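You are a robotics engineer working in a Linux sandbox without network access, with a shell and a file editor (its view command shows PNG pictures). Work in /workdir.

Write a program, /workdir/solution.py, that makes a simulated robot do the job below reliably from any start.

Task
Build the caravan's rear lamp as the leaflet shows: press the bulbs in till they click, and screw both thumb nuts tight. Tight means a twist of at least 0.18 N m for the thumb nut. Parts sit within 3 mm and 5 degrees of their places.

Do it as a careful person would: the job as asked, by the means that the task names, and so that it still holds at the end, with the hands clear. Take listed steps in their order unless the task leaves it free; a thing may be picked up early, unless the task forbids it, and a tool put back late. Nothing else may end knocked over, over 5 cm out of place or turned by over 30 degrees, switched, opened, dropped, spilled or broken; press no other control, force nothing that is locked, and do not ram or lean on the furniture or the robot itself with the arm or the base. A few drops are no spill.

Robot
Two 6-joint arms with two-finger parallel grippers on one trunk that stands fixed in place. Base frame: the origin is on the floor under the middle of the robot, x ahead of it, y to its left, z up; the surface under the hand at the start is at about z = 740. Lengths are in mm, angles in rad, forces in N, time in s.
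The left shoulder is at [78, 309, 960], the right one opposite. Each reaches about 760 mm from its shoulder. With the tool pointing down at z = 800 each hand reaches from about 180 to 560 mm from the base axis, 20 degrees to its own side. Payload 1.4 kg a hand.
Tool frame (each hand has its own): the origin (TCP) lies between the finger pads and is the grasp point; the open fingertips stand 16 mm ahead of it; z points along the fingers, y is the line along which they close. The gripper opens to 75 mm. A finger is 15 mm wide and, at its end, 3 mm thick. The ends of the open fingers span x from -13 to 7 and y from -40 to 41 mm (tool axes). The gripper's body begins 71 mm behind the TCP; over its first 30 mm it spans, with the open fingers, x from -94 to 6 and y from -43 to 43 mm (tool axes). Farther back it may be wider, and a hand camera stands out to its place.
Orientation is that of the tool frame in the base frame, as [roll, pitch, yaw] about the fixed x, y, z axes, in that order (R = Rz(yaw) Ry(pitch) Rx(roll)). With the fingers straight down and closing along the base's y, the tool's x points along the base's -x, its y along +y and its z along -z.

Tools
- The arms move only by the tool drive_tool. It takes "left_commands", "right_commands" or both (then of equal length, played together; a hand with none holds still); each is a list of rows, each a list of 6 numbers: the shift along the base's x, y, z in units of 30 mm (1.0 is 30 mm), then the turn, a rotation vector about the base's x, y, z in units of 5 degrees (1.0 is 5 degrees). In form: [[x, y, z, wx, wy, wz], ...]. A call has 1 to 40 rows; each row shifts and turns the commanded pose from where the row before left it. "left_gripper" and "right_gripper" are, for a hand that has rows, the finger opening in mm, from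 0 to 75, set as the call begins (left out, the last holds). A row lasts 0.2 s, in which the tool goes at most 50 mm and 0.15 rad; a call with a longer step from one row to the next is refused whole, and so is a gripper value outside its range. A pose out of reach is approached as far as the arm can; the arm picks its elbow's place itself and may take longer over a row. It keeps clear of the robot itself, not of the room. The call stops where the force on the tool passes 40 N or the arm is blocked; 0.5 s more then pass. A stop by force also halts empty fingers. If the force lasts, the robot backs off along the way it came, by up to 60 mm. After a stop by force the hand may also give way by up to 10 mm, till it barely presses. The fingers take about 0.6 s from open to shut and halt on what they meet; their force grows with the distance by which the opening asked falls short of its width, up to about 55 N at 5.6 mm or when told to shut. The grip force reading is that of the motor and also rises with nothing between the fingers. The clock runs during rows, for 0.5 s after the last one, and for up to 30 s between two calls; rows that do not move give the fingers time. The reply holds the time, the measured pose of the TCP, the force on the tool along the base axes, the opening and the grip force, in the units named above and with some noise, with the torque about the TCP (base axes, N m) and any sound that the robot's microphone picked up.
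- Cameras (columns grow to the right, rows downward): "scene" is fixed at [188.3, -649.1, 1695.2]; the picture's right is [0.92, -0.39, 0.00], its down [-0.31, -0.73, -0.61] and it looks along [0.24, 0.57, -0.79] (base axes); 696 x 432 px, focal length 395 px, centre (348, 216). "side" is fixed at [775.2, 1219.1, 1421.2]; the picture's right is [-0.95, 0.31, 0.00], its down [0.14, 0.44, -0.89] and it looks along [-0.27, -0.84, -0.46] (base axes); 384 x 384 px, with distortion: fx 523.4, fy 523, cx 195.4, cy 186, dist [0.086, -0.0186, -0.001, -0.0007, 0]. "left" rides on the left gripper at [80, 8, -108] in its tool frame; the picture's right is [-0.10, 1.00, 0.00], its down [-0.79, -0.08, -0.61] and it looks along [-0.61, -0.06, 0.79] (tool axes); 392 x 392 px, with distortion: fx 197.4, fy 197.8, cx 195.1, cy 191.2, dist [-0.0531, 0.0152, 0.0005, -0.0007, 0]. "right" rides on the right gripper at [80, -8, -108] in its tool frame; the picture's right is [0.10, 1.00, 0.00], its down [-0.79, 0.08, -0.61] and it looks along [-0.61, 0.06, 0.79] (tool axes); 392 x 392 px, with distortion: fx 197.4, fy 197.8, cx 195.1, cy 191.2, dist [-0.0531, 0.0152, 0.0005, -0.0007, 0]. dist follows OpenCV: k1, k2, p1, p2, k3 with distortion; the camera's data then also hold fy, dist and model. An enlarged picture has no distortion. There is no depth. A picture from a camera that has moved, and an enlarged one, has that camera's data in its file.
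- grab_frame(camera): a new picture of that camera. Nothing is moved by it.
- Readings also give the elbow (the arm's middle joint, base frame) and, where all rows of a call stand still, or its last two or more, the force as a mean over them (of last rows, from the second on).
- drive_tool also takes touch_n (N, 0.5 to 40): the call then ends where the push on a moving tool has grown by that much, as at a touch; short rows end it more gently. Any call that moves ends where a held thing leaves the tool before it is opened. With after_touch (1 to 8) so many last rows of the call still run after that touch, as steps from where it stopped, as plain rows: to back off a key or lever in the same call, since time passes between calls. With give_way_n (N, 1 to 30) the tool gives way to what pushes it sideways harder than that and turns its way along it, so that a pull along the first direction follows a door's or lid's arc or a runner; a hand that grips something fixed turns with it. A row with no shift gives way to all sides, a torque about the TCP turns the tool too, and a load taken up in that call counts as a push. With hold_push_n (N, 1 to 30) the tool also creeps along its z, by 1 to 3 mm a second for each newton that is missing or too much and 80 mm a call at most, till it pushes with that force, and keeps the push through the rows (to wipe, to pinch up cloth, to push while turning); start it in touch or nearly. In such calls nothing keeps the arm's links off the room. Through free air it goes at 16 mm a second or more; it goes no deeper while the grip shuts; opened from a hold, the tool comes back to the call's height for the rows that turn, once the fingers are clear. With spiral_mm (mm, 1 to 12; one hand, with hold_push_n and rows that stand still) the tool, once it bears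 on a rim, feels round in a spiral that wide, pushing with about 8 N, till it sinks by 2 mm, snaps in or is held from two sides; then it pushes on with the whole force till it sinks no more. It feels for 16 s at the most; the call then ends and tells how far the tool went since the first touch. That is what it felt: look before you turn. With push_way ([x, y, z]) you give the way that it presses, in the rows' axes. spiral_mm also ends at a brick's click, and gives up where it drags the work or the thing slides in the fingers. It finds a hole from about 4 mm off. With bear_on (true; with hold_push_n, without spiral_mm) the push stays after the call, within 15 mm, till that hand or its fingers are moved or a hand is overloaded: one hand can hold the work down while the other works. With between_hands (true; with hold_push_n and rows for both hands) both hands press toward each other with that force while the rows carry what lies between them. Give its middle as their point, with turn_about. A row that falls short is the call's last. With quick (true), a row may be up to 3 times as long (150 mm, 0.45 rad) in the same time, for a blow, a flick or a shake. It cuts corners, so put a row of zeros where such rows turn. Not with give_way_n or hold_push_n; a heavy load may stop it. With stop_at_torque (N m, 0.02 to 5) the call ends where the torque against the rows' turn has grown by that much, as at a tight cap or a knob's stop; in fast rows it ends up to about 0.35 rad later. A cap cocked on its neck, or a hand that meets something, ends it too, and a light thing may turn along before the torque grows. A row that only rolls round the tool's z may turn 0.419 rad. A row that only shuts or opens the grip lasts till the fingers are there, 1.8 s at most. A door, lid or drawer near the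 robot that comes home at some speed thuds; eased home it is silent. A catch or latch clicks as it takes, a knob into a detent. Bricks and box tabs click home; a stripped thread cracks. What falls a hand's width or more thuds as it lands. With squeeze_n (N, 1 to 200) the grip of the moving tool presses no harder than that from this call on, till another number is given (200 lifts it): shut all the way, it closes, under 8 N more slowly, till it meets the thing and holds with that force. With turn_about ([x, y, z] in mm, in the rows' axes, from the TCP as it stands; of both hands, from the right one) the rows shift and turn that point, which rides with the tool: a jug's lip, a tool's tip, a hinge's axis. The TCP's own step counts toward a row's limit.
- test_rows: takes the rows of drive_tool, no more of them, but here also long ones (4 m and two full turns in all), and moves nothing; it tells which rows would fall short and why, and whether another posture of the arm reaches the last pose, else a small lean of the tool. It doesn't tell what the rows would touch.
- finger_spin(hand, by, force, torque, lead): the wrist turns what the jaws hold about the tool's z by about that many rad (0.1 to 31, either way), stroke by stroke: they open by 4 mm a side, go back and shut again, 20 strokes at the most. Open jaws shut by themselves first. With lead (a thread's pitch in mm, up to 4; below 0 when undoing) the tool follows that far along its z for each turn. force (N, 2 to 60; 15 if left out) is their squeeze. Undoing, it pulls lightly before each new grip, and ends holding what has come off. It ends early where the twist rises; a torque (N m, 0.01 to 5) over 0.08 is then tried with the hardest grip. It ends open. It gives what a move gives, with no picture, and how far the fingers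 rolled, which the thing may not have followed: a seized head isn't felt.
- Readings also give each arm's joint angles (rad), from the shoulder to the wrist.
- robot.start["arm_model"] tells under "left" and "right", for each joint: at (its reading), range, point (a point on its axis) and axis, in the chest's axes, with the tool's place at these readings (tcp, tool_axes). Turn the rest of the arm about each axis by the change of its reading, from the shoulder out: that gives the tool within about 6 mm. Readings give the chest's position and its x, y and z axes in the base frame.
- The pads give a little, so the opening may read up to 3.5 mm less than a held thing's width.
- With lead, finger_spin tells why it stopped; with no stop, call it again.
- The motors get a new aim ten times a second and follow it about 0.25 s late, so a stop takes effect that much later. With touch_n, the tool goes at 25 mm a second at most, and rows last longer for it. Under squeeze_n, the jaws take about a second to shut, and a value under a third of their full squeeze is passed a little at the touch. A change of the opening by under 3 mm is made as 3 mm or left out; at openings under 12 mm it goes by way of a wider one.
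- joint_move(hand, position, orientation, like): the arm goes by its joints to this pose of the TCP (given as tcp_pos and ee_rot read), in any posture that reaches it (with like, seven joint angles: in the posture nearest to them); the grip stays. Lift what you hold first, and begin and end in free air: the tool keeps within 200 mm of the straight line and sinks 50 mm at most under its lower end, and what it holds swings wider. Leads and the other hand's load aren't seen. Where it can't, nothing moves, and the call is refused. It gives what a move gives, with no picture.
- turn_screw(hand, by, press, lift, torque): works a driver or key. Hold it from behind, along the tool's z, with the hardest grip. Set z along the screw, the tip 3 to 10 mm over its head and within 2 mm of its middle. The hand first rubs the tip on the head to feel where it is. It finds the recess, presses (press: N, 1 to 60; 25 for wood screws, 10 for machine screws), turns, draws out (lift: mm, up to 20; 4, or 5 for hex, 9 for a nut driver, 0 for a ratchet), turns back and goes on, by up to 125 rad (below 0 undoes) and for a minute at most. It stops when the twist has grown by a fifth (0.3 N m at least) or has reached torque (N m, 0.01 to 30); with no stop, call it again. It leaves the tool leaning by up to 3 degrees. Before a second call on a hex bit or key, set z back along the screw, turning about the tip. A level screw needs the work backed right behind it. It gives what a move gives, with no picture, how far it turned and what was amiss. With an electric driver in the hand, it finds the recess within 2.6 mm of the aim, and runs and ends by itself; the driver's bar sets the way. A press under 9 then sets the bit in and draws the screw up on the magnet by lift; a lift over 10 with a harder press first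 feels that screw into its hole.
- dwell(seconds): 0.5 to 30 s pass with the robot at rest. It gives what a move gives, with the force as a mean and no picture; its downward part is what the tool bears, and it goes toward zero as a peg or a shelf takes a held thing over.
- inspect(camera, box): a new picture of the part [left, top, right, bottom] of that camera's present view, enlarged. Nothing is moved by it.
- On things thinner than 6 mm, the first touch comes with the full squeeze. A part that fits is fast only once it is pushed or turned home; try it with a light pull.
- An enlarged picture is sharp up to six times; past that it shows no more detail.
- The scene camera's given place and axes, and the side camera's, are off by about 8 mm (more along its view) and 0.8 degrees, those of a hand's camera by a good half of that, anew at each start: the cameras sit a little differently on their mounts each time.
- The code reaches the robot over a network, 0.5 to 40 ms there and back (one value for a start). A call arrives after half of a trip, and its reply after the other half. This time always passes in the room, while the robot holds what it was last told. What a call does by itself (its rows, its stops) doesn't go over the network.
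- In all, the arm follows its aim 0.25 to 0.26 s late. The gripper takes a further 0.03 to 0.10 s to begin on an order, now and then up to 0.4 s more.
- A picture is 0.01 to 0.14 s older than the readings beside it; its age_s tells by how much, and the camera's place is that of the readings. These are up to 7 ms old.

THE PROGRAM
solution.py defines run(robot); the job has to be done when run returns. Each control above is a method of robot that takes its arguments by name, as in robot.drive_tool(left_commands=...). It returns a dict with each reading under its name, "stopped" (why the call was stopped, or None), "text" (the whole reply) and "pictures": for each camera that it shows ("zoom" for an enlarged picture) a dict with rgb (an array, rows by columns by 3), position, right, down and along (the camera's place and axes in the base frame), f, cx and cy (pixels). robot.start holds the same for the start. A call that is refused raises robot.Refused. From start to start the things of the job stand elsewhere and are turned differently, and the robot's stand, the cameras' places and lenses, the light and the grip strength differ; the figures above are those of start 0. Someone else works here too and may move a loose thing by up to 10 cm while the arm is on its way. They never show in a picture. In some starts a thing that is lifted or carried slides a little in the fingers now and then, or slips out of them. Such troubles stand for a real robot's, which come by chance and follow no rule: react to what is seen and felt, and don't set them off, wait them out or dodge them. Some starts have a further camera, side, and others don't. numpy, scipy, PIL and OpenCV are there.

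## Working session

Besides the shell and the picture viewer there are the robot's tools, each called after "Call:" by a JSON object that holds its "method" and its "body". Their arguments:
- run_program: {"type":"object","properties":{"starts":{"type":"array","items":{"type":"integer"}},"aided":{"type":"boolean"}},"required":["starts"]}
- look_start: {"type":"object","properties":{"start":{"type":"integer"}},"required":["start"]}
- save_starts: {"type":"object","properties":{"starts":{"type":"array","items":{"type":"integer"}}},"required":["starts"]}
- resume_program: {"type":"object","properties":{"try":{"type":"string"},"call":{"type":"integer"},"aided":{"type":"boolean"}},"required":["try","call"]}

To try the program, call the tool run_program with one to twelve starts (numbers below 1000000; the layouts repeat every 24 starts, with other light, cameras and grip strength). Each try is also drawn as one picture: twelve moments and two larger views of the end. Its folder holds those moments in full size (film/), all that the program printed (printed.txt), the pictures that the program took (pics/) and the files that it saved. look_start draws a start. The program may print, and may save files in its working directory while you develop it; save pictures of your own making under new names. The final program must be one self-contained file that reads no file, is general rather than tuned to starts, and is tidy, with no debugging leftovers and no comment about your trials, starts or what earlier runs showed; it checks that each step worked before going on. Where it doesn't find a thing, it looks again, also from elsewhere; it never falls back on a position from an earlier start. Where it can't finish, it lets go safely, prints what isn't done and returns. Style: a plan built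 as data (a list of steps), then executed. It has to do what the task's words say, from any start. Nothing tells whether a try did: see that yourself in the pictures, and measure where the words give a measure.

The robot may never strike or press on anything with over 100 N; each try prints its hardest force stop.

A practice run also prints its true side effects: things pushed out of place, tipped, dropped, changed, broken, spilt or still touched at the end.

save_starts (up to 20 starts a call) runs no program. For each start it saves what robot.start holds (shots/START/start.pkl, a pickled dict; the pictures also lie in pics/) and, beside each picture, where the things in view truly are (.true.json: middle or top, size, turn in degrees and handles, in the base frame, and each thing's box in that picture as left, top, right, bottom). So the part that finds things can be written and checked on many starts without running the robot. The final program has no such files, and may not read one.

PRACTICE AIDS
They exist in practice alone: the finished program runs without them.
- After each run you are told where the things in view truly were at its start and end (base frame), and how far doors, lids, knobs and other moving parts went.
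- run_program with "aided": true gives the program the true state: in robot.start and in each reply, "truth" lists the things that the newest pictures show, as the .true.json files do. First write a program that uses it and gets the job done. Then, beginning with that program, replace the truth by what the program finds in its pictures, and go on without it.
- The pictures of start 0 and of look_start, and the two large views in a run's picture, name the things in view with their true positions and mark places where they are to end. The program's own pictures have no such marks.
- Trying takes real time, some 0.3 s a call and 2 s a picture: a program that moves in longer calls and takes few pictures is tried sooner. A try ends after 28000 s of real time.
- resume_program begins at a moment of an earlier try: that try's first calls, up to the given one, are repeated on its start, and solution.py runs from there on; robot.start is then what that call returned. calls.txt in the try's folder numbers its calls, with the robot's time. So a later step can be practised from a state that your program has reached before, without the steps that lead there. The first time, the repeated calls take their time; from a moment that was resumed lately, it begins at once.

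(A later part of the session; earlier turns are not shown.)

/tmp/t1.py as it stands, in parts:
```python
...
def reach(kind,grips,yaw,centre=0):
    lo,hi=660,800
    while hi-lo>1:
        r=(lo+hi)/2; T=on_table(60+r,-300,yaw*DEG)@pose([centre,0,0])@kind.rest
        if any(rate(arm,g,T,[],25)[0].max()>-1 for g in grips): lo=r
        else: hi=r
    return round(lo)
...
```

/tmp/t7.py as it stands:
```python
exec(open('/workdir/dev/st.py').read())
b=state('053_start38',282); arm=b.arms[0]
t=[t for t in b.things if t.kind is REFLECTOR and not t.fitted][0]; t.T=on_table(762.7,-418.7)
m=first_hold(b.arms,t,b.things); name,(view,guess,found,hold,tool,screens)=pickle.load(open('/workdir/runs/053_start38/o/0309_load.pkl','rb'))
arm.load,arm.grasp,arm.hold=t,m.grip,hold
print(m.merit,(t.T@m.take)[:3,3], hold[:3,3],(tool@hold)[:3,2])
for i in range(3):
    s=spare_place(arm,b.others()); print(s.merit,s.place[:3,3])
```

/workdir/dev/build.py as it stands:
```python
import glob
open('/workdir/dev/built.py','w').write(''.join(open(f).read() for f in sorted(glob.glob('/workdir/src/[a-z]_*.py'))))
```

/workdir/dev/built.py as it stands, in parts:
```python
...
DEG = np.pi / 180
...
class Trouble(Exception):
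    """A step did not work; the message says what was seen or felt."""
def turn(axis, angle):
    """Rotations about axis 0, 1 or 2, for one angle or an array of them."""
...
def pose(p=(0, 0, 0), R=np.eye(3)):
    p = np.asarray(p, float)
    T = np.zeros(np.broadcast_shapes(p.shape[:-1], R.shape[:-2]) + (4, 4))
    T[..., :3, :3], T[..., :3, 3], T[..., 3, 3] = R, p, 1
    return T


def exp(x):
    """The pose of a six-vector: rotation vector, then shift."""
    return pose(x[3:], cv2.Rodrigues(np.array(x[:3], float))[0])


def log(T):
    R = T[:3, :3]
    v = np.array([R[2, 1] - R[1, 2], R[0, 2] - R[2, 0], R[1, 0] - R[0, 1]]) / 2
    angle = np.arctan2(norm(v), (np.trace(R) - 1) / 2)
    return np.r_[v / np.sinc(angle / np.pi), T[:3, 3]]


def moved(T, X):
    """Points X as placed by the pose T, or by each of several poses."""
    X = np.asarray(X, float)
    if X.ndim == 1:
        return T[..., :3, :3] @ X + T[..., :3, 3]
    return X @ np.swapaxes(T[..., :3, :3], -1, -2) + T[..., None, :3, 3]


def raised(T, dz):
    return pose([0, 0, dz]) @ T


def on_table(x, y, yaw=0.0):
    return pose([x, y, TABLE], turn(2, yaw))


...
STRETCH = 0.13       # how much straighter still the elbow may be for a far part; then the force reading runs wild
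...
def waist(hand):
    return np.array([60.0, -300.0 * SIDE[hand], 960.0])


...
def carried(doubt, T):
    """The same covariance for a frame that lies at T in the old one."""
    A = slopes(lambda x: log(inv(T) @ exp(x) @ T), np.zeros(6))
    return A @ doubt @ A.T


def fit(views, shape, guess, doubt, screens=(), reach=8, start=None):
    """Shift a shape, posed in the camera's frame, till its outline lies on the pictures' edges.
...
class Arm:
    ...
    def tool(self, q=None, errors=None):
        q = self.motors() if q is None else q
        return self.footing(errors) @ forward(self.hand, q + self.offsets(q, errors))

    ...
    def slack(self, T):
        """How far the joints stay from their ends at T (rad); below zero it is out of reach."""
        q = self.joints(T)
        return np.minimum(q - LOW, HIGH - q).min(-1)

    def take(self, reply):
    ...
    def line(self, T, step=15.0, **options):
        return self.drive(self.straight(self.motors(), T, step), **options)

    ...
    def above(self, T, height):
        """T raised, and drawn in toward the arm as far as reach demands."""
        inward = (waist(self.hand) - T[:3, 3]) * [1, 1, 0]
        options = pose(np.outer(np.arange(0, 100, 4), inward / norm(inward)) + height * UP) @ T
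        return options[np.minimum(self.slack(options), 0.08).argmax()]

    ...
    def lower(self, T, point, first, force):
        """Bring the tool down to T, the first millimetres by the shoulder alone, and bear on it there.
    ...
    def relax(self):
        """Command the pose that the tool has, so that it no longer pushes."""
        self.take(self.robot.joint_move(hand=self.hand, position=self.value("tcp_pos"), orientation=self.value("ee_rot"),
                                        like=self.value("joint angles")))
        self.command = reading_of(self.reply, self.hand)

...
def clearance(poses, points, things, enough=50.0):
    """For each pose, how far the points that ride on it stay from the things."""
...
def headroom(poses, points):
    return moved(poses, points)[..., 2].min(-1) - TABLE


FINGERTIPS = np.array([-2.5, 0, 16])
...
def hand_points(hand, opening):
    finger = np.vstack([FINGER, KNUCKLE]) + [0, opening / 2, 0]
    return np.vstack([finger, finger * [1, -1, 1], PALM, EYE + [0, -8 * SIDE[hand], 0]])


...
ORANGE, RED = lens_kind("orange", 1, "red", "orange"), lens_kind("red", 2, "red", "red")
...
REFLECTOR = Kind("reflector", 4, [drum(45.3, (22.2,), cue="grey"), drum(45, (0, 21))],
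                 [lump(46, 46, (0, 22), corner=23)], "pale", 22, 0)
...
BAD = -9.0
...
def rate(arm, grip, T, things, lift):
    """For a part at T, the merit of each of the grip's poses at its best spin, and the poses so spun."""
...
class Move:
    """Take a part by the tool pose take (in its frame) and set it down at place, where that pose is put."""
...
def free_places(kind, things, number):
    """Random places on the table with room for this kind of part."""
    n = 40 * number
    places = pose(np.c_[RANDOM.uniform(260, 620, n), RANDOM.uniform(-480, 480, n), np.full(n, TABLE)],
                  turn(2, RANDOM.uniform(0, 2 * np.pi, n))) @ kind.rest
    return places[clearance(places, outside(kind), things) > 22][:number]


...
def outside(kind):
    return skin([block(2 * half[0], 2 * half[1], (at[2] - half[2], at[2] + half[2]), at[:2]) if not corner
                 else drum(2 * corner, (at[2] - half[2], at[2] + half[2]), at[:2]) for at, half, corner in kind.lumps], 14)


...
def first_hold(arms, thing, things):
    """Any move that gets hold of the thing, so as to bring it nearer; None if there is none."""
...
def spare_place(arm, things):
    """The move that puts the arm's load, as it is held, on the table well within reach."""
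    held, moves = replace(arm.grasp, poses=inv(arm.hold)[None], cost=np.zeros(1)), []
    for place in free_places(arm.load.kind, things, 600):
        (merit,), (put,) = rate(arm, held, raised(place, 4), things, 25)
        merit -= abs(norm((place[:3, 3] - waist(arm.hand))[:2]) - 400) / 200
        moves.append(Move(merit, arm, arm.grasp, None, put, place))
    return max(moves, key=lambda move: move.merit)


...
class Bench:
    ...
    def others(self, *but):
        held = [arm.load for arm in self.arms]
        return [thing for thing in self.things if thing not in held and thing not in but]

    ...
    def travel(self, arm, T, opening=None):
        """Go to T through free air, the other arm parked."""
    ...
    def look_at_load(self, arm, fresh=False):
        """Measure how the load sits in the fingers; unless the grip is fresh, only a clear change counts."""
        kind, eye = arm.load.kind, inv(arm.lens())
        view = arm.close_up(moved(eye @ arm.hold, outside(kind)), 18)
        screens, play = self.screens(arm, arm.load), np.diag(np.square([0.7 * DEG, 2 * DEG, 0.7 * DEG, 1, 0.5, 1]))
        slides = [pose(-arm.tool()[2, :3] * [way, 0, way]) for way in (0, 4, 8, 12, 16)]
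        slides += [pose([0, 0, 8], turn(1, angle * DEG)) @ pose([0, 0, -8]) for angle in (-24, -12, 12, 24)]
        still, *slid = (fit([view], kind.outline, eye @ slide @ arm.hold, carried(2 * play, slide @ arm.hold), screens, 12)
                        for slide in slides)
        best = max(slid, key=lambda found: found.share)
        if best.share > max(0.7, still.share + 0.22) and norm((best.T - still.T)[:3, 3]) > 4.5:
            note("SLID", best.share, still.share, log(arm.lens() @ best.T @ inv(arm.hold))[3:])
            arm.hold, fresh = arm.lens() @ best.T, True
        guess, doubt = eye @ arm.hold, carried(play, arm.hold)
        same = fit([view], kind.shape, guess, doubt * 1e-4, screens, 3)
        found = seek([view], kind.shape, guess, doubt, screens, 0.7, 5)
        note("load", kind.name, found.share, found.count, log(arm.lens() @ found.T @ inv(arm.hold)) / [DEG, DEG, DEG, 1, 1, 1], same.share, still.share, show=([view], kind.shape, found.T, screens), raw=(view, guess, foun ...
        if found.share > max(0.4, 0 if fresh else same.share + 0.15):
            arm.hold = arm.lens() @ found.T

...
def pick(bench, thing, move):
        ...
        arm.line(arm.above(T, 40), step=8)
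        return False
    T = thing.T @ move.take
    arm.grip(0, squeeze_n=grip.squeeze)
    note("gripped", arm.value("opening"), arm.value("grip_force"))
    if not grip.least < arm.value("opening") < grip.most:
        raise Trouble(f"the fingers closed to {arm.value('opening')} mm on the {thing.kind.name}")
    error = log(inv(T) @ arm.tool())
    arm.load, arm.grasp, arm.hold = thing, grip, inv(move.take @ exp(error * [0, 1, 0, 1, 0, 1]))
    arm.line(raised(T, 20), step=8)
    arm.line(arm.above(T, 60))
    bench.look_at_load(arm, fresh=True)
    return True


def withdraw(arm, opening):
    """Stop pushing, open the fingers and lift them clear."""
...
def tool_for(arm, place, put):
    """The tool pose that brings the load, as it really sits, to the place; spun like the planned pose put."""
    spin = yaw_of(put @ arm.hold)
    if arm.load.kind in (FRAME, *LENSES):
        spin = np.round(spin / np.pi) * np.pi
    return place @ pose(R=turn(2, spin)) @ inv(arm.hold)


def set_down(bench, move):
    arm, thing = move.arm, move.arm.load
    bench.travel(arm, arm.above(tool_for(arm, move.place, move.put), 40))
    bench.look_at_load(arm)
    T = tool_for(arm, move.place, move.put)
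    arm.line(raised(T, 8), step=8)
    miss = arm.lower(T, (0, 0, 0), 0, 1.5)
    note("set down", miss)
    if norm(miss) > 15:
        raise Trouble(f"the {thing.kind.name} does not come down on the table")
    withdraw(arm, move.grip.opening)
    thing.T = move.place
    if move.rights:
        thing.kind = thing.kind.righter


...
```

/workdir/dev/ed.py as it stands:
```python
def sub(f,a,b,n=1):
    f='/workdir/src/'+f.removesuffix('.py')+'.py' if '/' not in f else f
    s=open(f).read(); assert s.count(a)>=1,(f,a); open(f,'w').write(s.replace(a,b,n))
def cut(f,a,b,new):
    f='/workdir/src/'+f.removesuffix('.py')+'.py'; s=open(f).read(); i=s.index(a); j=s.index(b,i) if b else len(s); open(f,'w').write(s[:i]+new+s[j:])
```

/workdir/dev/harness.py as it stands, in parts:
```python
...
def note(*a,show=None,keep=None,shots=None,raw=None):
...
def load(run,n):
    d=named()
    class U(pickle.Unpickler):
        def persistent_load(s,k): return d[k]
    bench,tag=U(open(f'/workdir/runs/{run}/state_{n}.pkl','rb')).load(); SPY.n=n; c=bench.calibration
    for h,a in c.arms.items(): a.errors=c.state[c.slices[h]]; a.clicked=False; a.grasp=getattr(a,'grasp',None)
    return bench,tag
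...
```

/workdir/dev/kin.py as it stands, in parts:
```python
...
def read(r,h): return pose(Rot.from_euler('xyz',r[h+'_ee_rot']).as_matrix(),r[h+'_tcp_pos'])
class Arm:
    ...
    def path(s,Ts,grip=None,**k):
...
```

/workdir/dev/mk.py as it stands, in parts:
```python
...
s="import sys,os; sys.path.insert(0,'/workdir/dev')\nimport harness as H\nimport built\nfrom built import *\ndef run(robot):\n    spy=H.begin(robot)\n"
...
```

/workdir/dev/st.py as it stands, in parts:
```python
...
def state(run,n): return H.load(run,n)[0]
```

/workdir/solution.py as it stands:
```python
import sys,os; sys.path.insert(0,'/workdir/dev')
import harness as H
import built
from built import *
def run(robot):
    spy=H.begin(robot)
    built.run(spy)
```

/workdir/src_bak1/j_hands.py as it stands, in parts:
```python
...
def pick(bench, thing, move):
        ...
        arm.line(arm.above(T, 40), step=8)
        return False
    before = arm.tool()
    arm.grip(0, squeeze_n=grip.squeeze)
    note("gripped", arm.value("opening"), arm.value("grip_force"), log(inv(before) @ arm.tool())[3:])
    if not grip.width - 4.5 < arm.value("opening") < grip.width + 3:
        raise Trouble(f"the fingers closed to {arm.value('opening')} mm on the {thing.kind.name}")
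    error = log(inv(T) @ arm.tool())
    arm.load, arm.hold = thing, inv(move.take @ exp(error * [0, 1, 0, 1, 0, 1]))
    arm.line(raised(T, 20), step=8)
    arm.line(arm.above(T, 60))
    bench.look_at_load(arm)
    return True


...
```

```bash
cd /workdir && cat src/e_room.py src/f_kit.py src/g_finding.py; cat dev/st.py
```

```text
# ---------------------------------------------------------------- room to move


def skin(solids, step):
    """Points about a step apart all over these bodies."""
    corners, filling = [], []
    for solid in solids:
        hull = ConvexHull(solid.points)
        corners.append(solid.points[hull.vertices])
        for triangle in solid.points[hull.simplices]:
            n = int(2 * norm(triangle - np.roll(triangle, 1, 0), axis=1).max() / step) + 1
            filling.append(np.array([(i, j, n - i - j) for i in range(n + 1) for j in range(n + 1 - i)]) @ triangle / n)
    kept = np.zeros((0, 3))
    for points, gap in ((np.vstack(corners), min(step / 2, 4)), (np.vstack(filling), step)):
        for p in points:
            if not (norm(kept - p, axis=1) < gap).any():
                kept = np.vstack([kept, p])
    return kept


def lump(dx, dy, z, at=(0, 0), corner=0.0):
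    """An upright box with round corners, as an obstacle: middle, half sizes, corner radius."""
    return np.array([*at, (z[0] + z[1]) / 2]), np.array([dx, dy, z[1] - z[0]]) / 2, corner


def distance(X, middle, half, corner):
    q = abs(X - middle) - half + [corner, corner, 0]
    x, y, z = q[..., 0], q[..., 1], q[..., 2]
    flat = np.hypot(np.maximum(x, 0), np.maximum(y, 0)) + np.minimum(np.maximum(x, y), 0) - corner
    return np.hypot(np.maximum(flat, 0), np.maximum(z, 0)) + np.minimum(np.maximum(flat, z), 0)


def clearance(poses, points, things, enough=50.0):
    """For each pose, how far the points that ride on it stay from the things."""
    X = moved(poses, points)
    gap = np.full(len(poses), enough)
    low, high = X.min(1), X.max(1)
    for thing in things:
        for middle, half, corner in thing.kind.lumps:
            centre, reach = moved(thing.T, middle), abs(thing.T[:3, :3]) @ half + enough
            near = ((low < centre + reach) & (high > centre - reach)).all(1)
            if near.any():
                gap[near] = np.minimum(gap[near], distance(moved(inv(thing.T), X[near]), middle, half, corner).min(1))
    return gap


def headroom(poses, points):
    return moved(poses, points)[..., 2].min(-1) - TABLE


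FINGERTIPS = np.array([-2.5, 0, 16])
FINGER = skin([Solid([(x, y, z) for z, xs, thick in ((16, (-10, 5), 3), (-22, (-23, 7), 9)) for x in xs for y in (0, thick)])], 8)
KNUCKLE = skin([Solid([(x, y, z) for z, xs, thick in ((-22, (-23, 7), 9), (-70, (-88, 7), 14)) for x in xs for y in (0, thick)])], 16)
PALM = skin([block(100, 86, (-101, -71), (-44, 0)), drum(70, (-190, -101), (-44, 0))], 25)
EYE = skin([block(26, 26, (-121, -95), (80, 0)), block(70, 8, (-116, -108), (30, 0))], 14)


def hand_points(hand, opening):
    finger = np.vstack([FINGER, KNUCKLE]) + [0, opening / 2, 0]
    return np.vstack([finger, finger * [1, -1, 1], PALM, EYE + [0, -8 * SIDE[hand], 0]])


# ---------------------------------------------------------------- the kit


@dataclass(eq=False)
class Kind:
    name: str
    number: int
    shape: list          # what the cameras see
    lumps: list          # what the hands keep clear of
    tint: str            # its colour against the table
    level: float         # the height at which that colour is sought
    period: float        # the turn about the vertical after which it looks much the same (degrees; 0: any)
    rest: np.ndarray = field(default_factory=pose)      # how it lies on the table
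    righter: object = None                              # if it has fallen over: the kind that is one move nearer upright

    def outline(self):
        """The shape for pictures with any background."""
        shape = [copy.copy(solid) for solid in self.shape]
        for solid in shape:
            solid.cue, solid.glossy = solid.cue and "any", False
        return shape


@dataclass(eq=False)
class Thing:
    kind: Kind
    T: np.ndarray
    fitted: bool = False


def lens_kind(colour, number, cue, tint):
    shape = [block(55.6, 55.6, (0, 57.6), rounding=2.6, cue=cue, glossy=True)]
    shape += [block(55, 4, (0, 3.8), (0, y), cue=cue) for y in (-29.8, 29.8)]
    return Kind(colour + " lens", number, shape, [lump(56, 56, (0, 58)), lump(56, 64, (0, 4))], tint, 32, 90)


BASE = Kind("lamp base", 1, LAMP, [lump(96, 364, (0, DECK)), lump(50, 236, (0, PAD_TOP))]
            + [lump(20, 20, (0, SOCKET_TOP), (0, y), 10) for y in SOCKETS]
            + [lump(14, 14, (0, STUD_TOP), (0, y), 7) for y in STUDS], "dark", DECK, 180)
LEAFLET = Kind("leaflet", 1, [block(110, 420, (-1, 0), (55, 0), cue="grey"), block(225, 424, (-1, 4), (212, 0))],
               [lump(325, 420, (-150, 0), (162, 0))], "pale", 12, 360, pose(R=turn(1, -55 * DEG)))
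FRAME = Kind("frame", 1, [block(258, 6.6, (0.2, 11.1), (0, y), cue="dark") for y in (-32.2, 32.2)]
             + [block(7.5, 70, (0.2, 11.1), (x, 0), cue="dark") for x in (-125.2, 125.2)]
             + [block(55, 35.5, (0, 11.2), (x, 0), cue="dark") for x in (-149.4, 149.4)],
             [lump(259, 72, (0, 12)), lump(356, 36, (0, 12))], "dark", 6, 180)
HOLDER = Kind("bulb holder", 1, [block(43.6, 135.5, (0, 15.6), cue="dark")], [lump(44, 136, (0, 16))], "dark", 8, 180)
ORANGE, RED = lens_kind("orange", 1, "red", "orange"), lens_kind("red", 2, "red", "red")
WHITE = lens_kind("white", 1, "grey", "pale")
LENS_BODY = [block(56, 56, (0, 58))]
REFLECTOR = Kind("reflector", 4, [drum(45.3, (22.2,), cue="grey"), drum(45, (0, 21))],
                 [lump(46, 46, (0, 22), corner=23)], "pale", 22, 0)
NUT = Kind("thumb nut", 2, [rings([(16, 4.5), (27.9, 6), (27.9, 15), (26.4, 16)], cue="warm"),
                            drum(16, (0, 4.5), cue="any", weight=0.7),
                            *(drum(6.9, (z,), cue="any", weight=3) for z in (0, 16))],
           [lump(28, 28, (0, 16), corner=14)], "brass", 11, 0)
GLASS = 33.5         # the middle of a bulb's glass, above its foot
BULB = Kind("bulb", 4, [rings([(15, 19.9), (24.5, 28.1), (24.9, GLASS), (24.2, 38.1), (13.5, 44.2), (8, 45.4)], cue="grey"),
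                        drum(14.8, (0, 19.9), cue="grey")],
            [lump(25, 25, (21, 46), corner=12.5), lump(15, 15, (0, 21), corner=7.5)], "pale", 11, 360,
            pose([0, 0, 12.6], turn(1, 81 * DEG)) @ pose([0, 0, -GLASS]))
LENSES = (RED, ORANGE, WHITE)
LOOSE = (LEAFLET, FRAME, HOLDER, RED, ORANGE, WHITE, REFLECTOR, NUT, BULB)
STAND = Thing(Kind("robot's stand", 1, [block(400, 1200, (0, 160))], [lump(440, 1200, (0, 180))], "dark", 0, 0),
              on_table(-40, 0))
UNSEEN = Thing(Kind("table before it is looked over", 1, [], [lump(2000, 2000, (0, 60)), lump(600, 2000, (0, 280), (1000, 0))],
                    "dark", 0, 0), on_table(0, 0))


def fallen(righter, tilt):
    """The thumb nut as it lies when tilted so."""
    R = turn(1, tilt * DEG)
    low = (np.vstack([solid.points for solid in NUT.shape]) @ R[2]).min()
    return replace(NUT, rest=pose([-10 * R[0, 2], 0, -low], R), period=360 * (tilt < 180), righter=righter)


NUT_ON_SIDE = fallen(NUT, 90)
FALLEN_NUTS = (fallen(NUT_ON_SIDE, 180), NUT_ON_SIDE, fallen(NUT, 45))


def ways_to_lie(kind):
    return (NUT, *FALLEN_NUTS) if kind.name == NUT.name else (kind,)


# ---------------------------------------------------------------- finding things on the table

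CELL = 2.5
XS, YS = np.arange(190, 880, CELL), np.arange(-680, 680, CELL)


class Shot:
    """Pictures taken from one place, with the colours in them told against the table's wood."""

    def __init__(self, arm, views, screens=()):
        self.views, self.camera, self.gripper = views, arm.camera(), arm.screens()
        table = placed([block(640, 1300, (-1, 0), (540, 0))], inv(self.camera) @ on_table(0, 0))
        wood = np.vstack([v.rgb[v.mask(table) & ~v.mask([*self.gripper, *screens], 8)] for v in views] + [[(150, 130, 105)]])
        wood = wood[wood[:, 2] < 0.9 * wood[:, 0]] + 8.0
        self.wood = np.exp(np.median(np.log(wood), 0))

    def screens(self, things):
        return self.gripper + [b for thing in things for b in placed(thing.kind.shape, inv(self.camera) @ thing.T)]

    def tint(self, view, name):
        """From -1 to 1: how clearly each pixel has this colour."""
        r, g, b = cv2.split(np.log((cv2.GaussianBlur(view.rgb.astype(np.float32), (0, 0), 1) + 8) / self.wood))
        dark, red, blue = (-0.55 - np.maximum(r, g)) / 0.15, r - g, b - g
        redder = (blue - np.maximum(0.34 - 1.25 * red, -0.15)) / 0.06      # tells red from orange, also under glare
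        tests = {"dark": [dark, (blue - red) / 0.04], "pale": [-dark, (blue - red - 0.06) / 0.04],
                 "red": [(red - 0.1) / 0.08, redder], "orange": [(red + 0.16 * blue - 0.08) / 0.07, -redder],
                 "brass": [(-0.25 - blue) / 0.1, (0.32 - red) / 0.08]}
        return np.clip(np.min(tests[name], 0), -1, 1).astype(np.float32)

    def votes(self, kind, things):
        """The kind's colour on a plan of the table, and how much each cell of it counts."""
        X = moved(inv(self.camera), np.stack([*np.meshgrid(XS, YS, indexing="ij"),
                                              np.full((len(XS), len(YS)), TABLE + kind.level)], -1).reshape(-1, 3))
        X = X.reshape(len(XS), len(YS), 3)
        total, weight, screens = 0, 0, self.screens(things)
        for view in self.views:
            p = np.where(X[..., 2:] > 10, view.pixels(X) - 0.5, -9).astype(np.float32)
            shown = cv2.remap((~view.mask(screens, 3) & ~view.mask(self.gripper, 8)).astype(np.float32), p, None, cv2.INTER_NEAREST)
            shown *= np.minimum(1, (400 / norm(X, axis=2)) ** 3)
            total, weight = total + shown * cv2.remap(self.tint(view, kind.tint), p, None, cv2.INTER_LINEAR), weight + shown
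        return total, weight


def footprint(kind, yaw):
    """Weights on the plan: up where the thing covers the table, down on a band round it."""
    T = pose(R=turn(2, yaw)) @ kind.rest
    half = int(max(norm(moved(T, solid.points)[:, :2], axis=1).max() for solid in kind.shape) / CELL) + 8
    inside, behind = np.zeros((2, 2 * half + 1, 2 * half + 1), np.uint8)
    for solid in kind.shape:
        hull = cv2.convexHull((8 * (moved(T, solid.points)[:, 1::-1] / CELL + half)).astype(np.int32))
        cv2.fillConvexPoly(inside if solid.cue else behind, hull, 1, shift=3)
    band = (cv2.distanceTransform(1 - inside, cv2.DIST_L2, 3) < 6) & (inside + behind == 0)
    return (inside / inside.sum() - band / band.sum()).astype(np.float32) / 2


def likely_places(shots, kind, things, yaws=None):
    """Where the plan looks most like this kind, best first: score and pose on the table."""
    total, weight = np.sum([shot.votes(kind, things) for shot in shots], 0)
    plan = np.where(weight > 0.05, total / np.maximum(weight, 0.05), -0.3).astype(np.float32)
    if yaws is None:
        yaws = np.arange(0, max(kind.period, 1), 3 if kind is FRAME else 15) * DEG
    scores = np.array([cv2.filter2D(plan, -1, footprint(kind, yaw), borderType=cv2.BORDER_REPLICATE) for yaw in yaws])
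    best = scores.max(0)
    while best.max() > 0.2:
        i, j = np.unravel_index(best.argmax(), best.shape)
        yield best[i, j], on_table(XS[i], YS[j], yaws[scores[:, i, j].argmax()])
        best[max(i - 8, 0):i + 9, max(j - 8, 0):j + 9] = 0


def settle_on(shot, kind, places, things, level=8, yaw=10):
    """The best fit of a thing lying on the table, from these first guesses."""
    screens, doubt = shot.screens(things), carried(spread(0.3, yaw, level, 0.7), kind.rest)
    fits = [fit(shot.views, kind.shape, inv(shot.camera) @ T @ kind.rest, doubt, screens, 12) for T in places]
    best = max(fits, key=lambda f: f.share)
    T = shot.camera @ best.T @ inv(kind.rest)
    return on_table(*T[:2, 3], yaw_of(T)), best


def in_sight(shot, kind, T, things):
    """The share of the thing that the shot should show, and how clearly that part has its colour."""
    body, screens = placed([s for s in kind.shape if s.cue], inv(shot.camera) @ T), shot.screens(things)
    shown, colour, whole = 0, 0, 1
    for view in shot.views:
        mask = view.mask(body) & ~view.mask(screens, 2)
        if mask.sum() > shown:
            shown, colour = mask.sum(), shot.tint(view, kind.tint)[mask].mean()
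            points = np.vstack([view.corners(solid, B) for solid, B in body])
            whole = max(view.mask(body).sum(), shown)
            p = view.pixels(points)
            whole /= max(((p > 0) & (p < view.size)).all(1).mean(), 0.05)
    return shown / whole, colour, shown


def flanges_seen(shot, kind, C, things):
    """How much of the lens's colour (mm², less any other colour) shows where its flanges would stand out at C."""
    screens = shot.screens(things) + placed(LENS_BODY, C)
    return sum(shot.tint(view, kind.tint)[view.mask(placed(kind.shape[1:], C)) & ~view.mask(screens, 1)].sum() * (C[2, 3] / view.f) ** 2
               for view in shot.views)


def first_turns(kind):
    """The turns about the vertical from which to fit a part whose turn is in doubt (degrees)."""
    return range(0, max(kind.period, 1), 30) if kind.righter else (0, 90) if kind in LENSES else (0,)


def confirm(shots, kind, T, things):
    """The thing of this kind near the place T, if the clearest shots bear it out."""
    sights = [in_sight(shot, kind, T @ kind.rest, things) for shot in shots]
    order = np.argsort([-share ** 4 * np.sqrt(pixels) for share, _, pixels in sights])
    turns = range(0, 90, 15) if kind in LENSES else first_turns(kind)
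    best, most = None, 0.0
    for shot in [shots[i] for i in order[:3] if sights[i][0] > 0.3]:
        place, found = settle_on(shot, kind, [T @ pose(R=turn(2, a * DEG)) for a in turns], things)
        colour = in_sight(shot, kind, place @ kind.rest, things)[1]
        if colour > 0.5 and found.share > 0.4 and colour * found.share > most and found.count > 10:
            best, most = place, colour * found.share
        if most > 0.6:
            break
    if best is None:
        return None
    if kind in LENSES:
        both = best @ pose(R=turn(2, np.array(first_turns(kind)) * DEG))
        seen = [[flanges_seen(shot, kind, inv(shot.camera) @ T, things) for T in both] for shot in shots]
        best = both[np.argmax(max(seen, key=np.ptp))]
    return Thing(kind, best @ kind.rest)


def measure(shot, thing, things):
    """From a close shot, the way in which a thing lies on the table and its pose; None if it is not there."""
    kind, screens, ways = thing.kind, shot.screens(things), []
    flat = inv(shot.camera) @ thing.T @ inv(kind.rest)
    for way in ways_to_lie(kind):
        doubt = carried(spread(0.4 if way.name == NUT.name else 0.2, 8, 5, 0.5), way.rest)
        for angle in first_turns(way):
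            guess = flat @ pose(R=turn(2, angle * DEG)) @ way.rest
            found = seek(shot.views, way.shape, guess, doubt, screens, 0.75, 1 if angle and way.righter else 8)
            T = shot.camera @ found.T @ inv(way.rest)
            T = on_table(*T[:2, 3], yaw_of(T)) @ way.rest
            merit = found.share - 0.05 * (way is not kind)
            if way in LENSES:
                merit += flanges_seen(shot, way, found.T, things) / 1000 - 0.05 * (angle > 0)
            if found.share > (0.5 if way.name == NUT.name else 0.4) and found.count > 12 and in_sight(shot, way, T, things)[1] > 0:
                ways.append((merit, way, T))
    note("ways", [(ways_to_lie(kind).index(w[1]), round(float(w[0]), 2)) for w in sorted(ways, key=lambda w: -w[0])[:4]])
    return max(ways, key=lambda way: way[0])[1:] if ways else None


def count(kind, things):
    return sum(thing.kind.name == kind.name for thing in things)


def find_things(shots, things, least):
    """Add to the list whatever of the kit is missing from it and shows in these shots with at least this score."""
    for kind in LOOSE:
        yaws = np.arange(-12, 13, 2) * DEG if kind is LEAFLET else None
        for _ in range(kind.number - count(kind, things)):
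            places = itertools.islice(likely_places(shots, kind, things, yaws), 6)
            found = (confirm(shots, way, T, things) for score, T in places if score > least for way in ways_to_lie(kind))
            thing = next((thing for thing in found if thing and stands_free(thing, things)), None)
            if thing is None:
                break
            things.append(thing)


def stands_free(thing, things):
    cores = np.array([middle for middle, _, _ in thing.kind.lumps[:1]])
    return thing.kind is LEAFLET or clearance(thing.T[None], cores, [t for t in things if t.kind is not FRAME])[0] > 6


# load a checkpoint offline:  bench=state(run,n)
import sys,os; sys.path.insert(0,'/workdir/dev'); os.chdir('/tmp')
import harness as H, pickle, glob
from built import *
import built
built.note=lambda *a,**k:None
class R: start=None; Refused=KeyError
H.SPY=type('S',(),{})()
def state(run,n): return H.load(run,n)[0]
```

```bash
cd /workdir && sed -n 95,224p src/b_vision.py; tools/lg 053_start38 2>/dev/null | tail -32 | cut -c1-200
```

```text
        X = C[a] + (C[b] - C[a]) * u[:, None]
        n = (P[b] - P[a])[:, ::-1] * [1, -1] / length[k, None]
        N = np.c_[n, -(n * X[:, :2]).sum(1) / X[:, 2]]
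        X = X + solid.rounding * N / norm(N, axis=1)[:, None]
        p = self.pixels(X)
        inside = ((p > 3) & (p < self.size - 3)).all(1)
        return X[inside], n[inside]

    def edges(self, shape, T, screens, step=5):
        """The unhidden outline of each of the shape's bodies that has a cue."""
        bodies = [(b, B) for b, B in placed(shape, T) + screens if b.faces is not None]
        bounds = [self.bounds(b, B) for b, B in bodies]
        for solid in shape:
            if solid.cue:
                X, n = self.outline(solid, T, step)
                p, shown = self.pixels(X), np.ones(len(X), bool)
                for (body, B), (low, high) in zip(bodies, bounds):
                    near = shown & ((p > low) & (p < high)).all(1)
                    if body is not solid and near.any():
                        shown[near] = ~body.hides(B, X[near])
                if shown.any():
                    yield solid, X[shown], n[shown]

    def bounds(self, solid, T):
        C = self.corners(solid, T)
        if len(C) == 0:
            return np.inf, -np.inf
        p, pad = self.pixels(C), 2 * solid.rounding * self.f / C[:, 2].min()
        return p.min(0) - pad, p.max(0) + pad

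    def mask(self, bodies, grow=0):
        mask = np.zeros(self.rgb.shape[:2], np.uint8)
        for solid, T in bodies:
            C = self.corners(solid, T)
            if len(C):
                hull = cv2.convexHull((self.pixels(C) * 4 - 2).astype(np.int32))
                cv2.fillConvexPoly(mask, hull, 1, shift=2)
                rim = int(2 * (grow + solid.rounding * self.f / C[:, 2].mean()))
                if rim:
                    cv2.polylines(mask, [hull], True, 1, rim, shift=2)
        return mask > 0

    def feel(self, cue, p, n, reach):
        """How far along n from the pixels p the cue drops most sharply, and by how much."""
        s = np.arange(-reach - 1, reach + 1.01, 0.5)
        side = np.array([-1.5, 0, 1.5])[:, None, None] * n[:, ::-1] * [-1, 1]
        q = ((p + side)[:, :, None] + n[:, None] * s[:, None] - 0.5).astype(np.float32).reshape(-1, len(s), 2)
        profile = cv2.remap(self.cue(cue), q, None, cv2.INTER_LINEAR, borderMode=cv2.BORDER_REPLICATE)
        profile = profile.reshape(3, len(p), len(s), -1).mean(0)
        drop = profile[:, :-2] - profile[:, 2:]
        drop = drop[..., 0] if drop.shape[2] == 1 else norm(drop, axis=2)
        peak = (drop[:, 1:-1] >= drop[:, :-2]) & (drop[:, 1:-1] > drop[:, 2:])
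        merit = peak * np.sqrt(np.maximum(drop[:, 1:-1], 0)) * np.exp(-0.5 * (s[2:-2] / reach) ** 2)
        i, j = np.arange(len(p)), merit.argmax(1) + 1
        a, b, c = drop[i, j - 1], drop[i, j], drop[i, j + 1]
        return s[j + 1] + 0.25 * (a - c) / np.minimum(a - 2 * b + c, -1e-6), b * (merit.max(1) > 0)


CUES = {
    "dark": lambda r, g, b: -(r + g + b) / 3,
    "light": lambda r, g, b: (r + g + b) / 3,
    "slate": lambda r, g, b: b - r - g / 2,
    "brass": lambda r, g, b: r - b,
    "grey": lambda r, g, b: 130 * np.log((b + 8) / (r + 8)),
    "warm": lambda r, g, b: 80 * np.log((r + 8) / (b + 8)),
    "red": lambda r, g, b: 80 * np.log((r + 8) / (g + 8)),
    "any": lambda r, g, b: cv2.merge([(r + g + b) / 4, r - g, g - b]),
}


@dataclass
class Fit:
    T: np.ndarray        # the thing in the camera's frame
    info: np.ndarray     # what the edges tell about its six-vector
    share: float         # share of the outline that lies on an edge
    count: int           # outline points looked at


def spread(tilt, yaw, level, height):
    """Covariance of a pose from its uncertainties in degrees and mm."""
    return np.diag(np.square([tilt * DEG, tilt * DEG, yaw * DEG, level, level, height]))


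def carried(doubt, T):
    """The same covariance for a frame that lies at T in the old one."""
    A = slopes(lambda x: log(inv(T) @ exp(x) @ T), np.zeros(6))
    return A @ doubt @ A.T


def fit(views, shape, guess, doubt, screens=(), reach=8, start=None):
    """Shift a shape, posed in the camera's frame, till its outline lies on the pictures' edges.

    Beside the pose it solves for how far all edges seem swollen, so that blur does not pass for nearness."""
    T, prior = guess if start is None else start, np.diag([0.0] * 6 + [10.0])
    prior[:6, :6] = inv(doubt)
    finest = max(view.f for view in views)
    for span in [s for s in (24, 24, 16, 16, 12, 12, 8, 8, 5, 5, 3, 3, 2, 2) if s <= reach]:
        rows = [np.zeros((0, 10))]
        for view in views:
            width = max(2, round(span * view.f / finest))
            for solid, X, n in view.edges(shape, T, list(screens), 5 if span <= 3 else 8):
                miss, contrast = view.feel(solid.cue, view.pixels(X), n, width)
                N = view.f * np.c_[n, -(n * X[:, :2]).sum(1) / X[:, 2]] / X[:, 2:] @ T[:3, :3]
                rows.append(np.c_[np.cross(moved(inv(T), X), N), N, view.f / X[:, 2] * (span <= 3), miss,
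                                  np.clip((contrast - 1) / 3, 0, 1), np.full(len(X), solid.weight)])
        rows = np.vstack(rows)
        J, miss, sharp, weight = rows[:, :7], rows[:, 7], rows[:, 8], rows[:, 9]
        x, drift = np.zeros(7), np.r_[log(inv(guess) @ T), 0]
        for scale in (1.0, 0.7, 0.5, 0.35, 0.35):
            w = sharp * weight / (1 + ((miss - J @ x) / (span * scale)) ** 2) ** 2
            info = (J.T * w) @ J
            x = np.linalg.solve(info + prior, (J.T * w) @ miss - prior @ drift)
        T = T @ exp(x[:6])
    share = (weight * sharp * (abs(miss - J @ x) < 1.1)).sum() / max(weight.sum(), 1e-9)
    return Fit(T, info[:6, :6] - np.outer(info[:6, 6], info[6, :6]) / (info[6, 6] + prior[6, 6]), share, len(miss))


def seek(views, shape, guess, doubt, screens, good, tries=20):
    """The same from scattered first guesses, till one of them is good."""
    best = None
    for attempt in range(tries):
        start = guess @ exp(RANDOM.multivariate_normal(np.zeros(6), doubt) * (attempt > 0))
        found = fit(views, shape, guess, doubt, screens, 12, start)
        if best is None or found.share * np.sqrt(found.count) > best.share * np.sqrt(best.count):
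            best = found
        if best.share > good:
            break
    return best


#165 215s survey []
#313 474s TROUBLE reflector 4 over its socket the reflector does not come down on the table
#318 488s STOPPED stopped in row 21 (right hand): the force on the tool passed its limit at 48 N (the readings are from after the stop); the commanded pose is now the mea
#318 488s TROUBLE reflector 4 over its socket stopped in row 21 (right hand): the force on the tool passed its limit at 48 N (the readings are from after the stop); the c
#321 493s STOPPED stopped in row 10 (right hand): the force on the tool passed its limit at 56 N (the readings are from after the stop); the commanded pose is now the mea
#321 493s TROUBLE reflector 4 over its socket stopped in row 10 (right hand): the force on the tool passed its limit at 56 N (the readings are from after the stop); the c
#328 511s TROUBLE reflector 4 over its socket the reflector does not come down on the table
#333 521s STOPPED stopped in row 8 (right hand): the force on the tool passed its limit at 54 N (the readings are from after the stop); the commanded pose is now the meas
#333 521s TROUBLE reflector 4 over its socket stopped in row 8 (right hand): the force on the tool passed its limit at 54 N (the readings are from after the stop); the co
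#338 531s STOPPED stopped in row 11 (right hand): the arm was blocked (hand on something outside); the commanded pose is now the measured one
#338 531s TROUBLE reflector 4 over its socket stopped in row 11 (right hand): the arm was blocked (hand on something outside); the commanded pose is now the measured one
#342 546s STOPPED stopped in row 8 (right hand): the force on the tool passed its limit at 63 N (the readings are from after the stop); the commanded pose is now the meas
#342 546s TROUBLE hands clear stopped in row 8 (right hand): the force on the tool passed its limit at 63 N (the readings are from after the stop); the commanded pose is 
#348 558s TROUBLE hands clear the reflector does not come down on the table
#355 579s TROUBLE hands clear the reflector does not come down on the table
```

```bash
cd /workdir && python dev/build.py >/dev/null 2>&1; cat >> /tmp/t7.py <<'E'
held=replace(arm.grasp, poses=inv(arm.hold)[None], cost=np.zeros(1))
pl=free_places(arm.load.kind,b.others(),600); print(len(pl))
grip=held
points = hand_points(arm.hand, grip.opening); tips = points[:, 2] > -30
import collections
for P in pl[:400:40]:
    tools=raised(P,4)@grip.spins@grip.poses[0]
    sl=arm.slack(tools)+STRETCH
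    print(P[:2,3].round(), 'slack',sl.max().round(2), 'tip',headroom(tools,points[tips]).max().round(1),'body',headroom(tools,points[~tips]).max().round(1), 'room', clearance(tools[sl>0.02],points,b.others(),20.).max() if (sl>0.02).any() else None, np.degrees(np.arccos(-tools[0,2,2])).round())
print(headroom((t.T@m.take)[None],points[~tips]), np.degrees(np.arccos(-(t.T@m.take)[2,2])))
E
python /tmp/t7.py; tools/lg 053_start38 'reached|move|gripped|load|set down' 200 | tail -12 | cut -c1-220
```

```text
1.1301840853431195 [ 754.8 -418.   764.1] [ 9.4  0.  18.2] [-0. -0.  1.]
-9.000665593888272 [ 424.3 -465.5  740. ]
-9.000581258172337 [355.8 -30.6 740. ]
-9.002690433603002 [328.1  -2.5 740. ]
600
[435. 283.] slack 0.49 tip 8.8 body -3.6 room 20.0 57.0
[521. 475.] slack -0.19 tip 8.8 body -3.6 room None 57.0
[601. 178.] slack -0.08 tip 8.8 body -3.6 room None 57.0
[267. 443.] slack -0.19 tip 8.8 body -3.6 room None 57.0
[317. 387.] slack -0.19 tip 8.8 body -3.6 room None 57.0
[401.  83.] slack 1.07 tip 8.8 body -3.6 room 20.0 57.0
[351. 400.] slack -0.19 tip 8.8 body -3.6 room None 57.0
[360. 259.] slack 0.99 tip 8.8 body -3.6 room 20.0 57.0
[357. 393.] slack -0.19 tip 8.8 body -3.6 room None 57.0
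[450. 410.] slack -0.19 tip 8.8 body -3.6 room None 57.0
[0.1] 56.000000000000014
#309 458s load reflector 0.16 28 [ 0.  -0.6 -0.   0.6 -0.   0.4] 0.01 1.00
#311 466s load reflector 0.39 27 [ 0.1  0.2 -0.1  0.  -0.   0. ] 0.39 0.64
#313 474s set down [35.5  4.3 59.5]
#317 483s load reflector 0.17 28 [ 0.   1.3 -0.  -1.6  0.  -1.4] 0.09 0.69
#326 506s load reflector 0.28 29 [ 0.  -0.8 -0.   0.8 -0.   0.6] 0.05 0.22
#328 511s set down [ 2.  11.1 22.8]
#332 518s load reflector 0.84 32 [ 0.   0.8  0.1  0.  -0.1  0.1] 0.84 0.19
#337 528s load reflector 0.18 30 [ 0.  -0.5  0.   0.3 -0.1  0.2] 0.12 0.94
#346 550s load reflector 0.20 31 [-0.   0.   0.  -0.4  0.2 -0.4] 0.10 0.89
#348 558s set down [-22.1  31.5  50.5]
#353 571s load reflector 0.28 31 [-0.1  0.5  0.  -0.6  0.2 -0.6] 0.17 0.88
#355 579s set down [17.9  3.  63.1]
```

```bash
cd /workdir && cat > /tmp/t8.py <<'E'
exec(open('/workdir/dev/st.py').read())
import time
b=state('053_start44',746)
for f in sorted(glob.glob('/workdir/runs/053_start44/o/*_load.pkl')):
    n=int(os.path.basename(f)[:4])
    if n<770 or n>910: continue
    name,(view,guess,found,hold,tool,screens)=pickle.load(open(f,'rb'))
    kind=ORANGE; eye=guess@inv(hold)
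    play=np.diag(np.square([0.7 * DEG, 2 * DEG, 0.7 * DEG, 1, 0.5, 1]))
    res=[]; t=time.time()
    for way in range(0,37,4):
      for angle in range(-36,37,12):
        slide=pose([0, 0, 8], turn(1, angle * DEG)) @ pose([0, 0, -8])@pose(-tool[2, :3] * [way, 0, way])
        F=fit([view], kind.outline, eye @ slide @ hold, carried(2 * play, slide @ hold), screens, 12)
        res.append((round(F.share,2),F.count,way,angle,(log(inv(eye)@F.T@inv(hold))/[DEG,DEG,DEG,1,1,1]).round()[[1,3,5]].tolist()))
    res.sort(reverse=True)
    print(n,round(time.time()-t,1),np.degrees(np.arccos(-tool[2,2])).round(),[r[0] for r in res if r[2]==0 and r[3]==0],res[:3])
E
python /tmp/t8.py 2>&1 | sed 's/np.float64//g' | cut -c1-260
```

```text
779 3.3 27.0 [(0.89)] [((0.91), 156, 4, 0, [-1.0, -1.0, 1.0]), ((0.9), 157, 0, 24, [-0.0, -1.0, 1.0]), ((0.9), 148, 8, -12, [-2.0, -1.0, 2.0])]
782 3.4 28.0 [(0.31)] [((0.9), 144, 32, 0, [-2.0, 16.0, 31.0]), ((0.9), 143, 36, 0, [-2.0, 16.0, 32.0]), ((0.86), 143, 32, 12, [-1.0, 16.0, 30.0])]
799 3.4 28.0 [(0.39)] [((0.9), 145, 36, 0, [2.0, 16.0, 31.0]), ((0.9), 145, 32, 12, [3.0, 17.0, 29.0]), ((0.9), 144, 36, 12, [2.0, 16.0, 31.0])]
816 3.3 29.0 [(0.37)] [((0.91), 145, 36, 0, [-0.0, 16.0, 31.0]), ((0.88), 145, 32, 0, [0.0, 16.0, 30.0]), ((0.86), 147, 32, 12, [1.0, 16.0, 30.0])]
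833 3.2 29.0 [(0.36)] [((0.89), 147, 36, 0, [1.0, 16.0, 30.0]), ((0.87), 146, 36, 12, [1.0, 16.0, 31.0]), ((0.87), 146, 32, 0, [1.0, 16.0, 29.0])]
850 3.4 29.0 [(0.35)] [((0.88), 147, 28, 0, [1.0, 17.0, 28.0]), ((0.86), 147, 32, 12, [1.0, 16.0, 29.0]), ((0.86), 147, 32, 0, [1.0, 16.0, 29.0])]
865 3.4 29.0 [(0.35)] [((0.93), 145, 32, -12, [-0.0, 16.0, 30.0]), ((0.9), 146, 36, 0, [1.0, 16.0, 30.0]), ((0.87), 147, 32, 12, [1.0, 16.0, 29.0])]
882 3.4 29.0 [(0.32)] [((0.93), 145, 36, 0, [-0.0, 16.0, 31.0]), ((0.91), 145, 32, 0, [0.0, 16.0, 30.0]), ((0.88), 145, 36, 12, [0.0, 15.0, 31.0])]
903 3.2 30.0 [(0.3)] [((0.93), 147, 36, 12, [1.0, 16.0, 30.0]), ((0.93), 146, 36, 0, [1.0, 16.0, 30.0]), ((0.92), 147, 32, 0, [1.0, 16.0, 29.0])]
909 3.2 30.0 [(0.25)] [((0.95), 143, 36, 12, [7.0, 18.0, 28.0]), ((0.95), 143, 32, 24, [8.0, 18.0, 27.0]), ((0.95), 142, 36, 0, [7.0, 18.0, 28.0])]
```

```bash
cd /workdir && cp -r src src_bak5 && PYTHONPATH=dev python - <<'E'
from ed import *
sub('i_bench','''        slides = [pose(-arm.tool()[2, :3] * [way, 0, way]) for way in (0, 4, 8, 12, 16)]
''','''        up = arm.tool()[2, :3]
        farthest = ((moved(arm.hold, outside(kind)) - FINGERTIPS) @ up).max()
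        slides = [pose(-up * [way, 0, way]) for way in np.arange(0, max(farthest, 13) + 4, 4)]
''')
sub('h_grasps','''    """The move that puts the arm's load, as it is held, on the table well within reach."""
    held, moves = replace(arm.grasp, poses=inv(arm.hold)[None], cost=np.zeros(1)), []
    for place in free_places(arm.load.kind, things, 600):
        (merit,), (put,) = rate(arm, held, raised(place, 4), things, 25)
        merit -= abs(norm((place[:3, 3] - waist(arm.hand))[:2]) - 400) / 200
        moves.append(Move(merit, arm, arm.grasp, None, put, place))
    return max(moves, key=lambda move: move.merit)
''','''    """The move that puts the arm's load, as it was taken, on the table well within reach."""
    moves = []
    for place in free_places(arm.load.kind, things, 600):
        (merit,), (put,) = rate(arm, arm.grasp, raised(place, 2), things, 25)
        if merit > BAD:
            merit -= abs(norm((place[:3, 3] - waist(arm.hand))[:2]) - 400) / 200
            moves.append(Move(merit, arm, arm.grasp, None, put, place))
    if not moves:
        raise Trouble(f"no free place is found for the {arm.load.kind.name}")
    return max(moves, key=lambda move: move.merit)
''')
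sub('j_hands','''    arm.load, arm.grasp, arm.hold = thing, grip, inv(move.take @ exp(error * [0, 1, 0, 1, 0, 1]))
''','''    arm.load, arm.hold = thing, inv(move.take @ exp(error * [0, 1, 0, 1, 0, 1]))
    arm.grasp = replace(grip, poses=move.take[None], cost=np.zeros(1))
''')
sub('j_hands','''def set_down(bench, move):
    arm, thing = move.arm, move.arm.load
    bench.travel(arm, arm.above(tool_for(arm, move.place, move.put), 40))
    bench.look_at_load(arm)
    T = tool_for(arm, move.place, move.put)
    arm.line(raised(T, 8), step=8)
    miss = arm.lower(T, (0, 0, 0), 0, 1.5)
    note("set down", miss)
    if norm(miss) > 15:
        raise Trouble(f"the {thing.kind.name} does not come down on the table")
    withdraw(arm, move.grip.opening)
''','''def tool_to_set_down(move):
    """The same for a place on the table; but as planned, if the load sits so that the hand would touch down first."""
    T = tool_for(move.arm, move.place, move.put)
    clear = headroom(T, hand_points(move.arm.hand, move.grip.opening)) > -3 and move.arm.slack(T) > -STRETCH
    return T if clear else move.place @ move.put


def set_down(bench, move, again=False):
    """Put the load on the table. Held up early, it is tried at another place; if there too, it merely hangs low."""
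    arm, thing = move.arm, move.arm.load
    bench.travel(arm, arm.above(tool_to_set_down(move), 45))
    bench.look_at_load(arm)
    T = tool_to_set_down(move)
    arm.line(raised(T, 8), step=8)
    miss = arm.lower(T, (0, 0, 0), 0, 1.5)
    note("set down", miss)
    if norm(miss) > 15 and not again:
        arm.relax()
        arm.line(arm.above(arm.tool(), 60), step=8)
        return set_down(bench, spare_place(arm, bench.others()), again=True)
    withdraw(arm, move.grip.opening)
''')
E
python dev/build.py; cat > /tmp/t7.py <<'E'
exec(open('/workdir/dev/st.py').read())
import time
b=state('053_start38',282); arm=b.arms[0]
t=[t for t in b.things if t.kind is REFLECTOR and not t.fitted][0]; t.T=on_table(762.7,-418.7)
m=first_hold(b.arms,t,b.things); name,(view,guess,found,hold,tool,screens)=pickle.load(open('/workdir/runs/053_start38/o/0309_load.pkl','rb'))
arm.load,arm.grasp,arm.hold=t,replace(m.grip,poses=m.take[None],cost=np.zeros(1)),hold
for i in range(2):
    t0=time.time(); s=spare_place(arm,b.others()); print(s.merit,s.place[:3,3],time.time()-t0, tool_to_set_down(s)[:3,3], tool_for(arm,s.place,s.put)[:3,3])
E
python /tmp/t7.py; sed -n 1,40p dev/mk.py
```

```text
1.6363236485801262 [ 424.3 -465.5  740. ] 1.3644051551818848 [ 418.1 -470.3  764.1] [ 416.4 -471.7  757.8]
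1.6364079842960608 [355.8 -30.6 740. ] 1.304302453994751 [347.9 -30.7 764.1] [345.8 -30.8 757.8]
# usage: mk.py -> whole run ;  mk.py RUN:N[:first[:last]] ... -> resume from checkpoints (chosen by the start number in the cwd)
import sys,subprocess
subprocess.run(['python','/workdir/dev/build.py']); a=sys.argv[1:]
s="import sys,os; sys.path.insert(0,'/workdir/dev')\nimport harness as H\nimport built\nfrom built import *\ndef run(robot):\n    spy=H.begin(robot)\n"
if a:
    s+=f"    a=[x.split(':') for x in {a} if x.split(':')[0].split('_')[1]==os.getcwd().split('_')[-1]][0]\n    bench,k=H.load(a[0],int(a[1])); k=int(a[2]) if len(a)>2 else k; last=int(a[3]) if len(a)>3 else 99\n    print('undone',len(work(bench,PLAN[k:last]))); clear_hands(bench)\n"
else: s+="    built.run(spy)\n"
open('/workdir/solution.py','w').write(s)
```

```bash
cd /workdir && python dev/mk.py 053_start38:282:5:6 053_start44:746:14:15
```

```text
(no output)
```

Call:
{"method": "resume_program", "body": {"try": "053_start38", "call": 282}}

```text
start 38: the program ran to its end; ended at 554 s after 86 calls; force stops 0; side effects: none; picture: runs/054_start38/film.png
truly, at the start (base frame, mm): lamp reflector middle [724.0, 389.0, 751.0], turned 95.0 degrees; orange lens middle [483.0, -236.0, 769.0], turned -87.0 degrees; lamp reflector middle [297.0, 226.0, 751.0], turned 122.0 degrees; red lens middle [517.0, 380.0, 769.0], turned 20.0 degrees; lamp reflector middle [572.0, -181.0, 751.0], turned -79.0 degrees; white lens middle [579.0, 556.0, 769.0], turned 23.0 degrees; lamp reflector middle [788.0, -354.0, 751.0], turned 157.0 degrees; red lens middle [316.0, -114.0, 769.0], turned 175.0 degrees; lens frame middle [668.0, 58.0, 746.0], turned -93.0 degrees; light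 bulb middle [498.0, -429.0, 751.0], turned 61.0 degrees; light bulb middle [564.0, -472.0, 751.0], turned -166.0 degrees; light bulb middle [294.0, -271.0, 751.0], turned -91.0 degrees; light bulb middle [588.0, -288.0, 751.0], turned -56.0 degrees; thumb nut middle [415.0, 499.0, 748.0], turned 35.0 degrees; thumb nut middle [581.0, 301.0, 748.0], turned 59.0 degrees; bulb holder middle [540.0, -355.0, 748.0], turned -90.0 degrees
truly, at the end (base frame, mm): lamp reflector middle [494.0, 143.0, 776.0], turned -10.0 degrees; orange lens middle [483.0, -236.0, 769.0], turned -87.0 degrees; lamp reflector middle [495.0, 81.0, 776.0], turned -18.0 degrees; red lens middle [515.0, 380.0, 769.0], turned 19.0 degrees; lamp reflector middle [494.0, 19.0, 776.0], turned -63.0 degrees; white lens middle [579.0, 556.0, 769.0], turned 23.0 degrees; lamp reflector middle [495.0, -43.0, 776.0], turned -124.0 degrees; red lens middle [316.0, -114.0, 769.0], turned 175.0 degrees; lens frame middle [668.0, 58.0, 746.0], turned -93.0 degrees; light bulb middle [498.0, -429.0, 751.0], turned 61.0 degrees; light bulb middle [564.0, -472.0, 751.0], turned -166.0 degrees; light bulb middle [294.0, -271.0, 751.0], turned -91.0 degrees; light bulb middle [588.0, -288.0, 751.0], turned -56.0 degrees; thumb nut middle [415.0, 499.0, 748.0], turned 35.0 degrees; thumb nut middle [581.0, 301.0, 748.0], turned 59.0 degrees; bulb holder middle [540.0, -355.0, 748.0], turned -90.0 degrees
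undone 0
```

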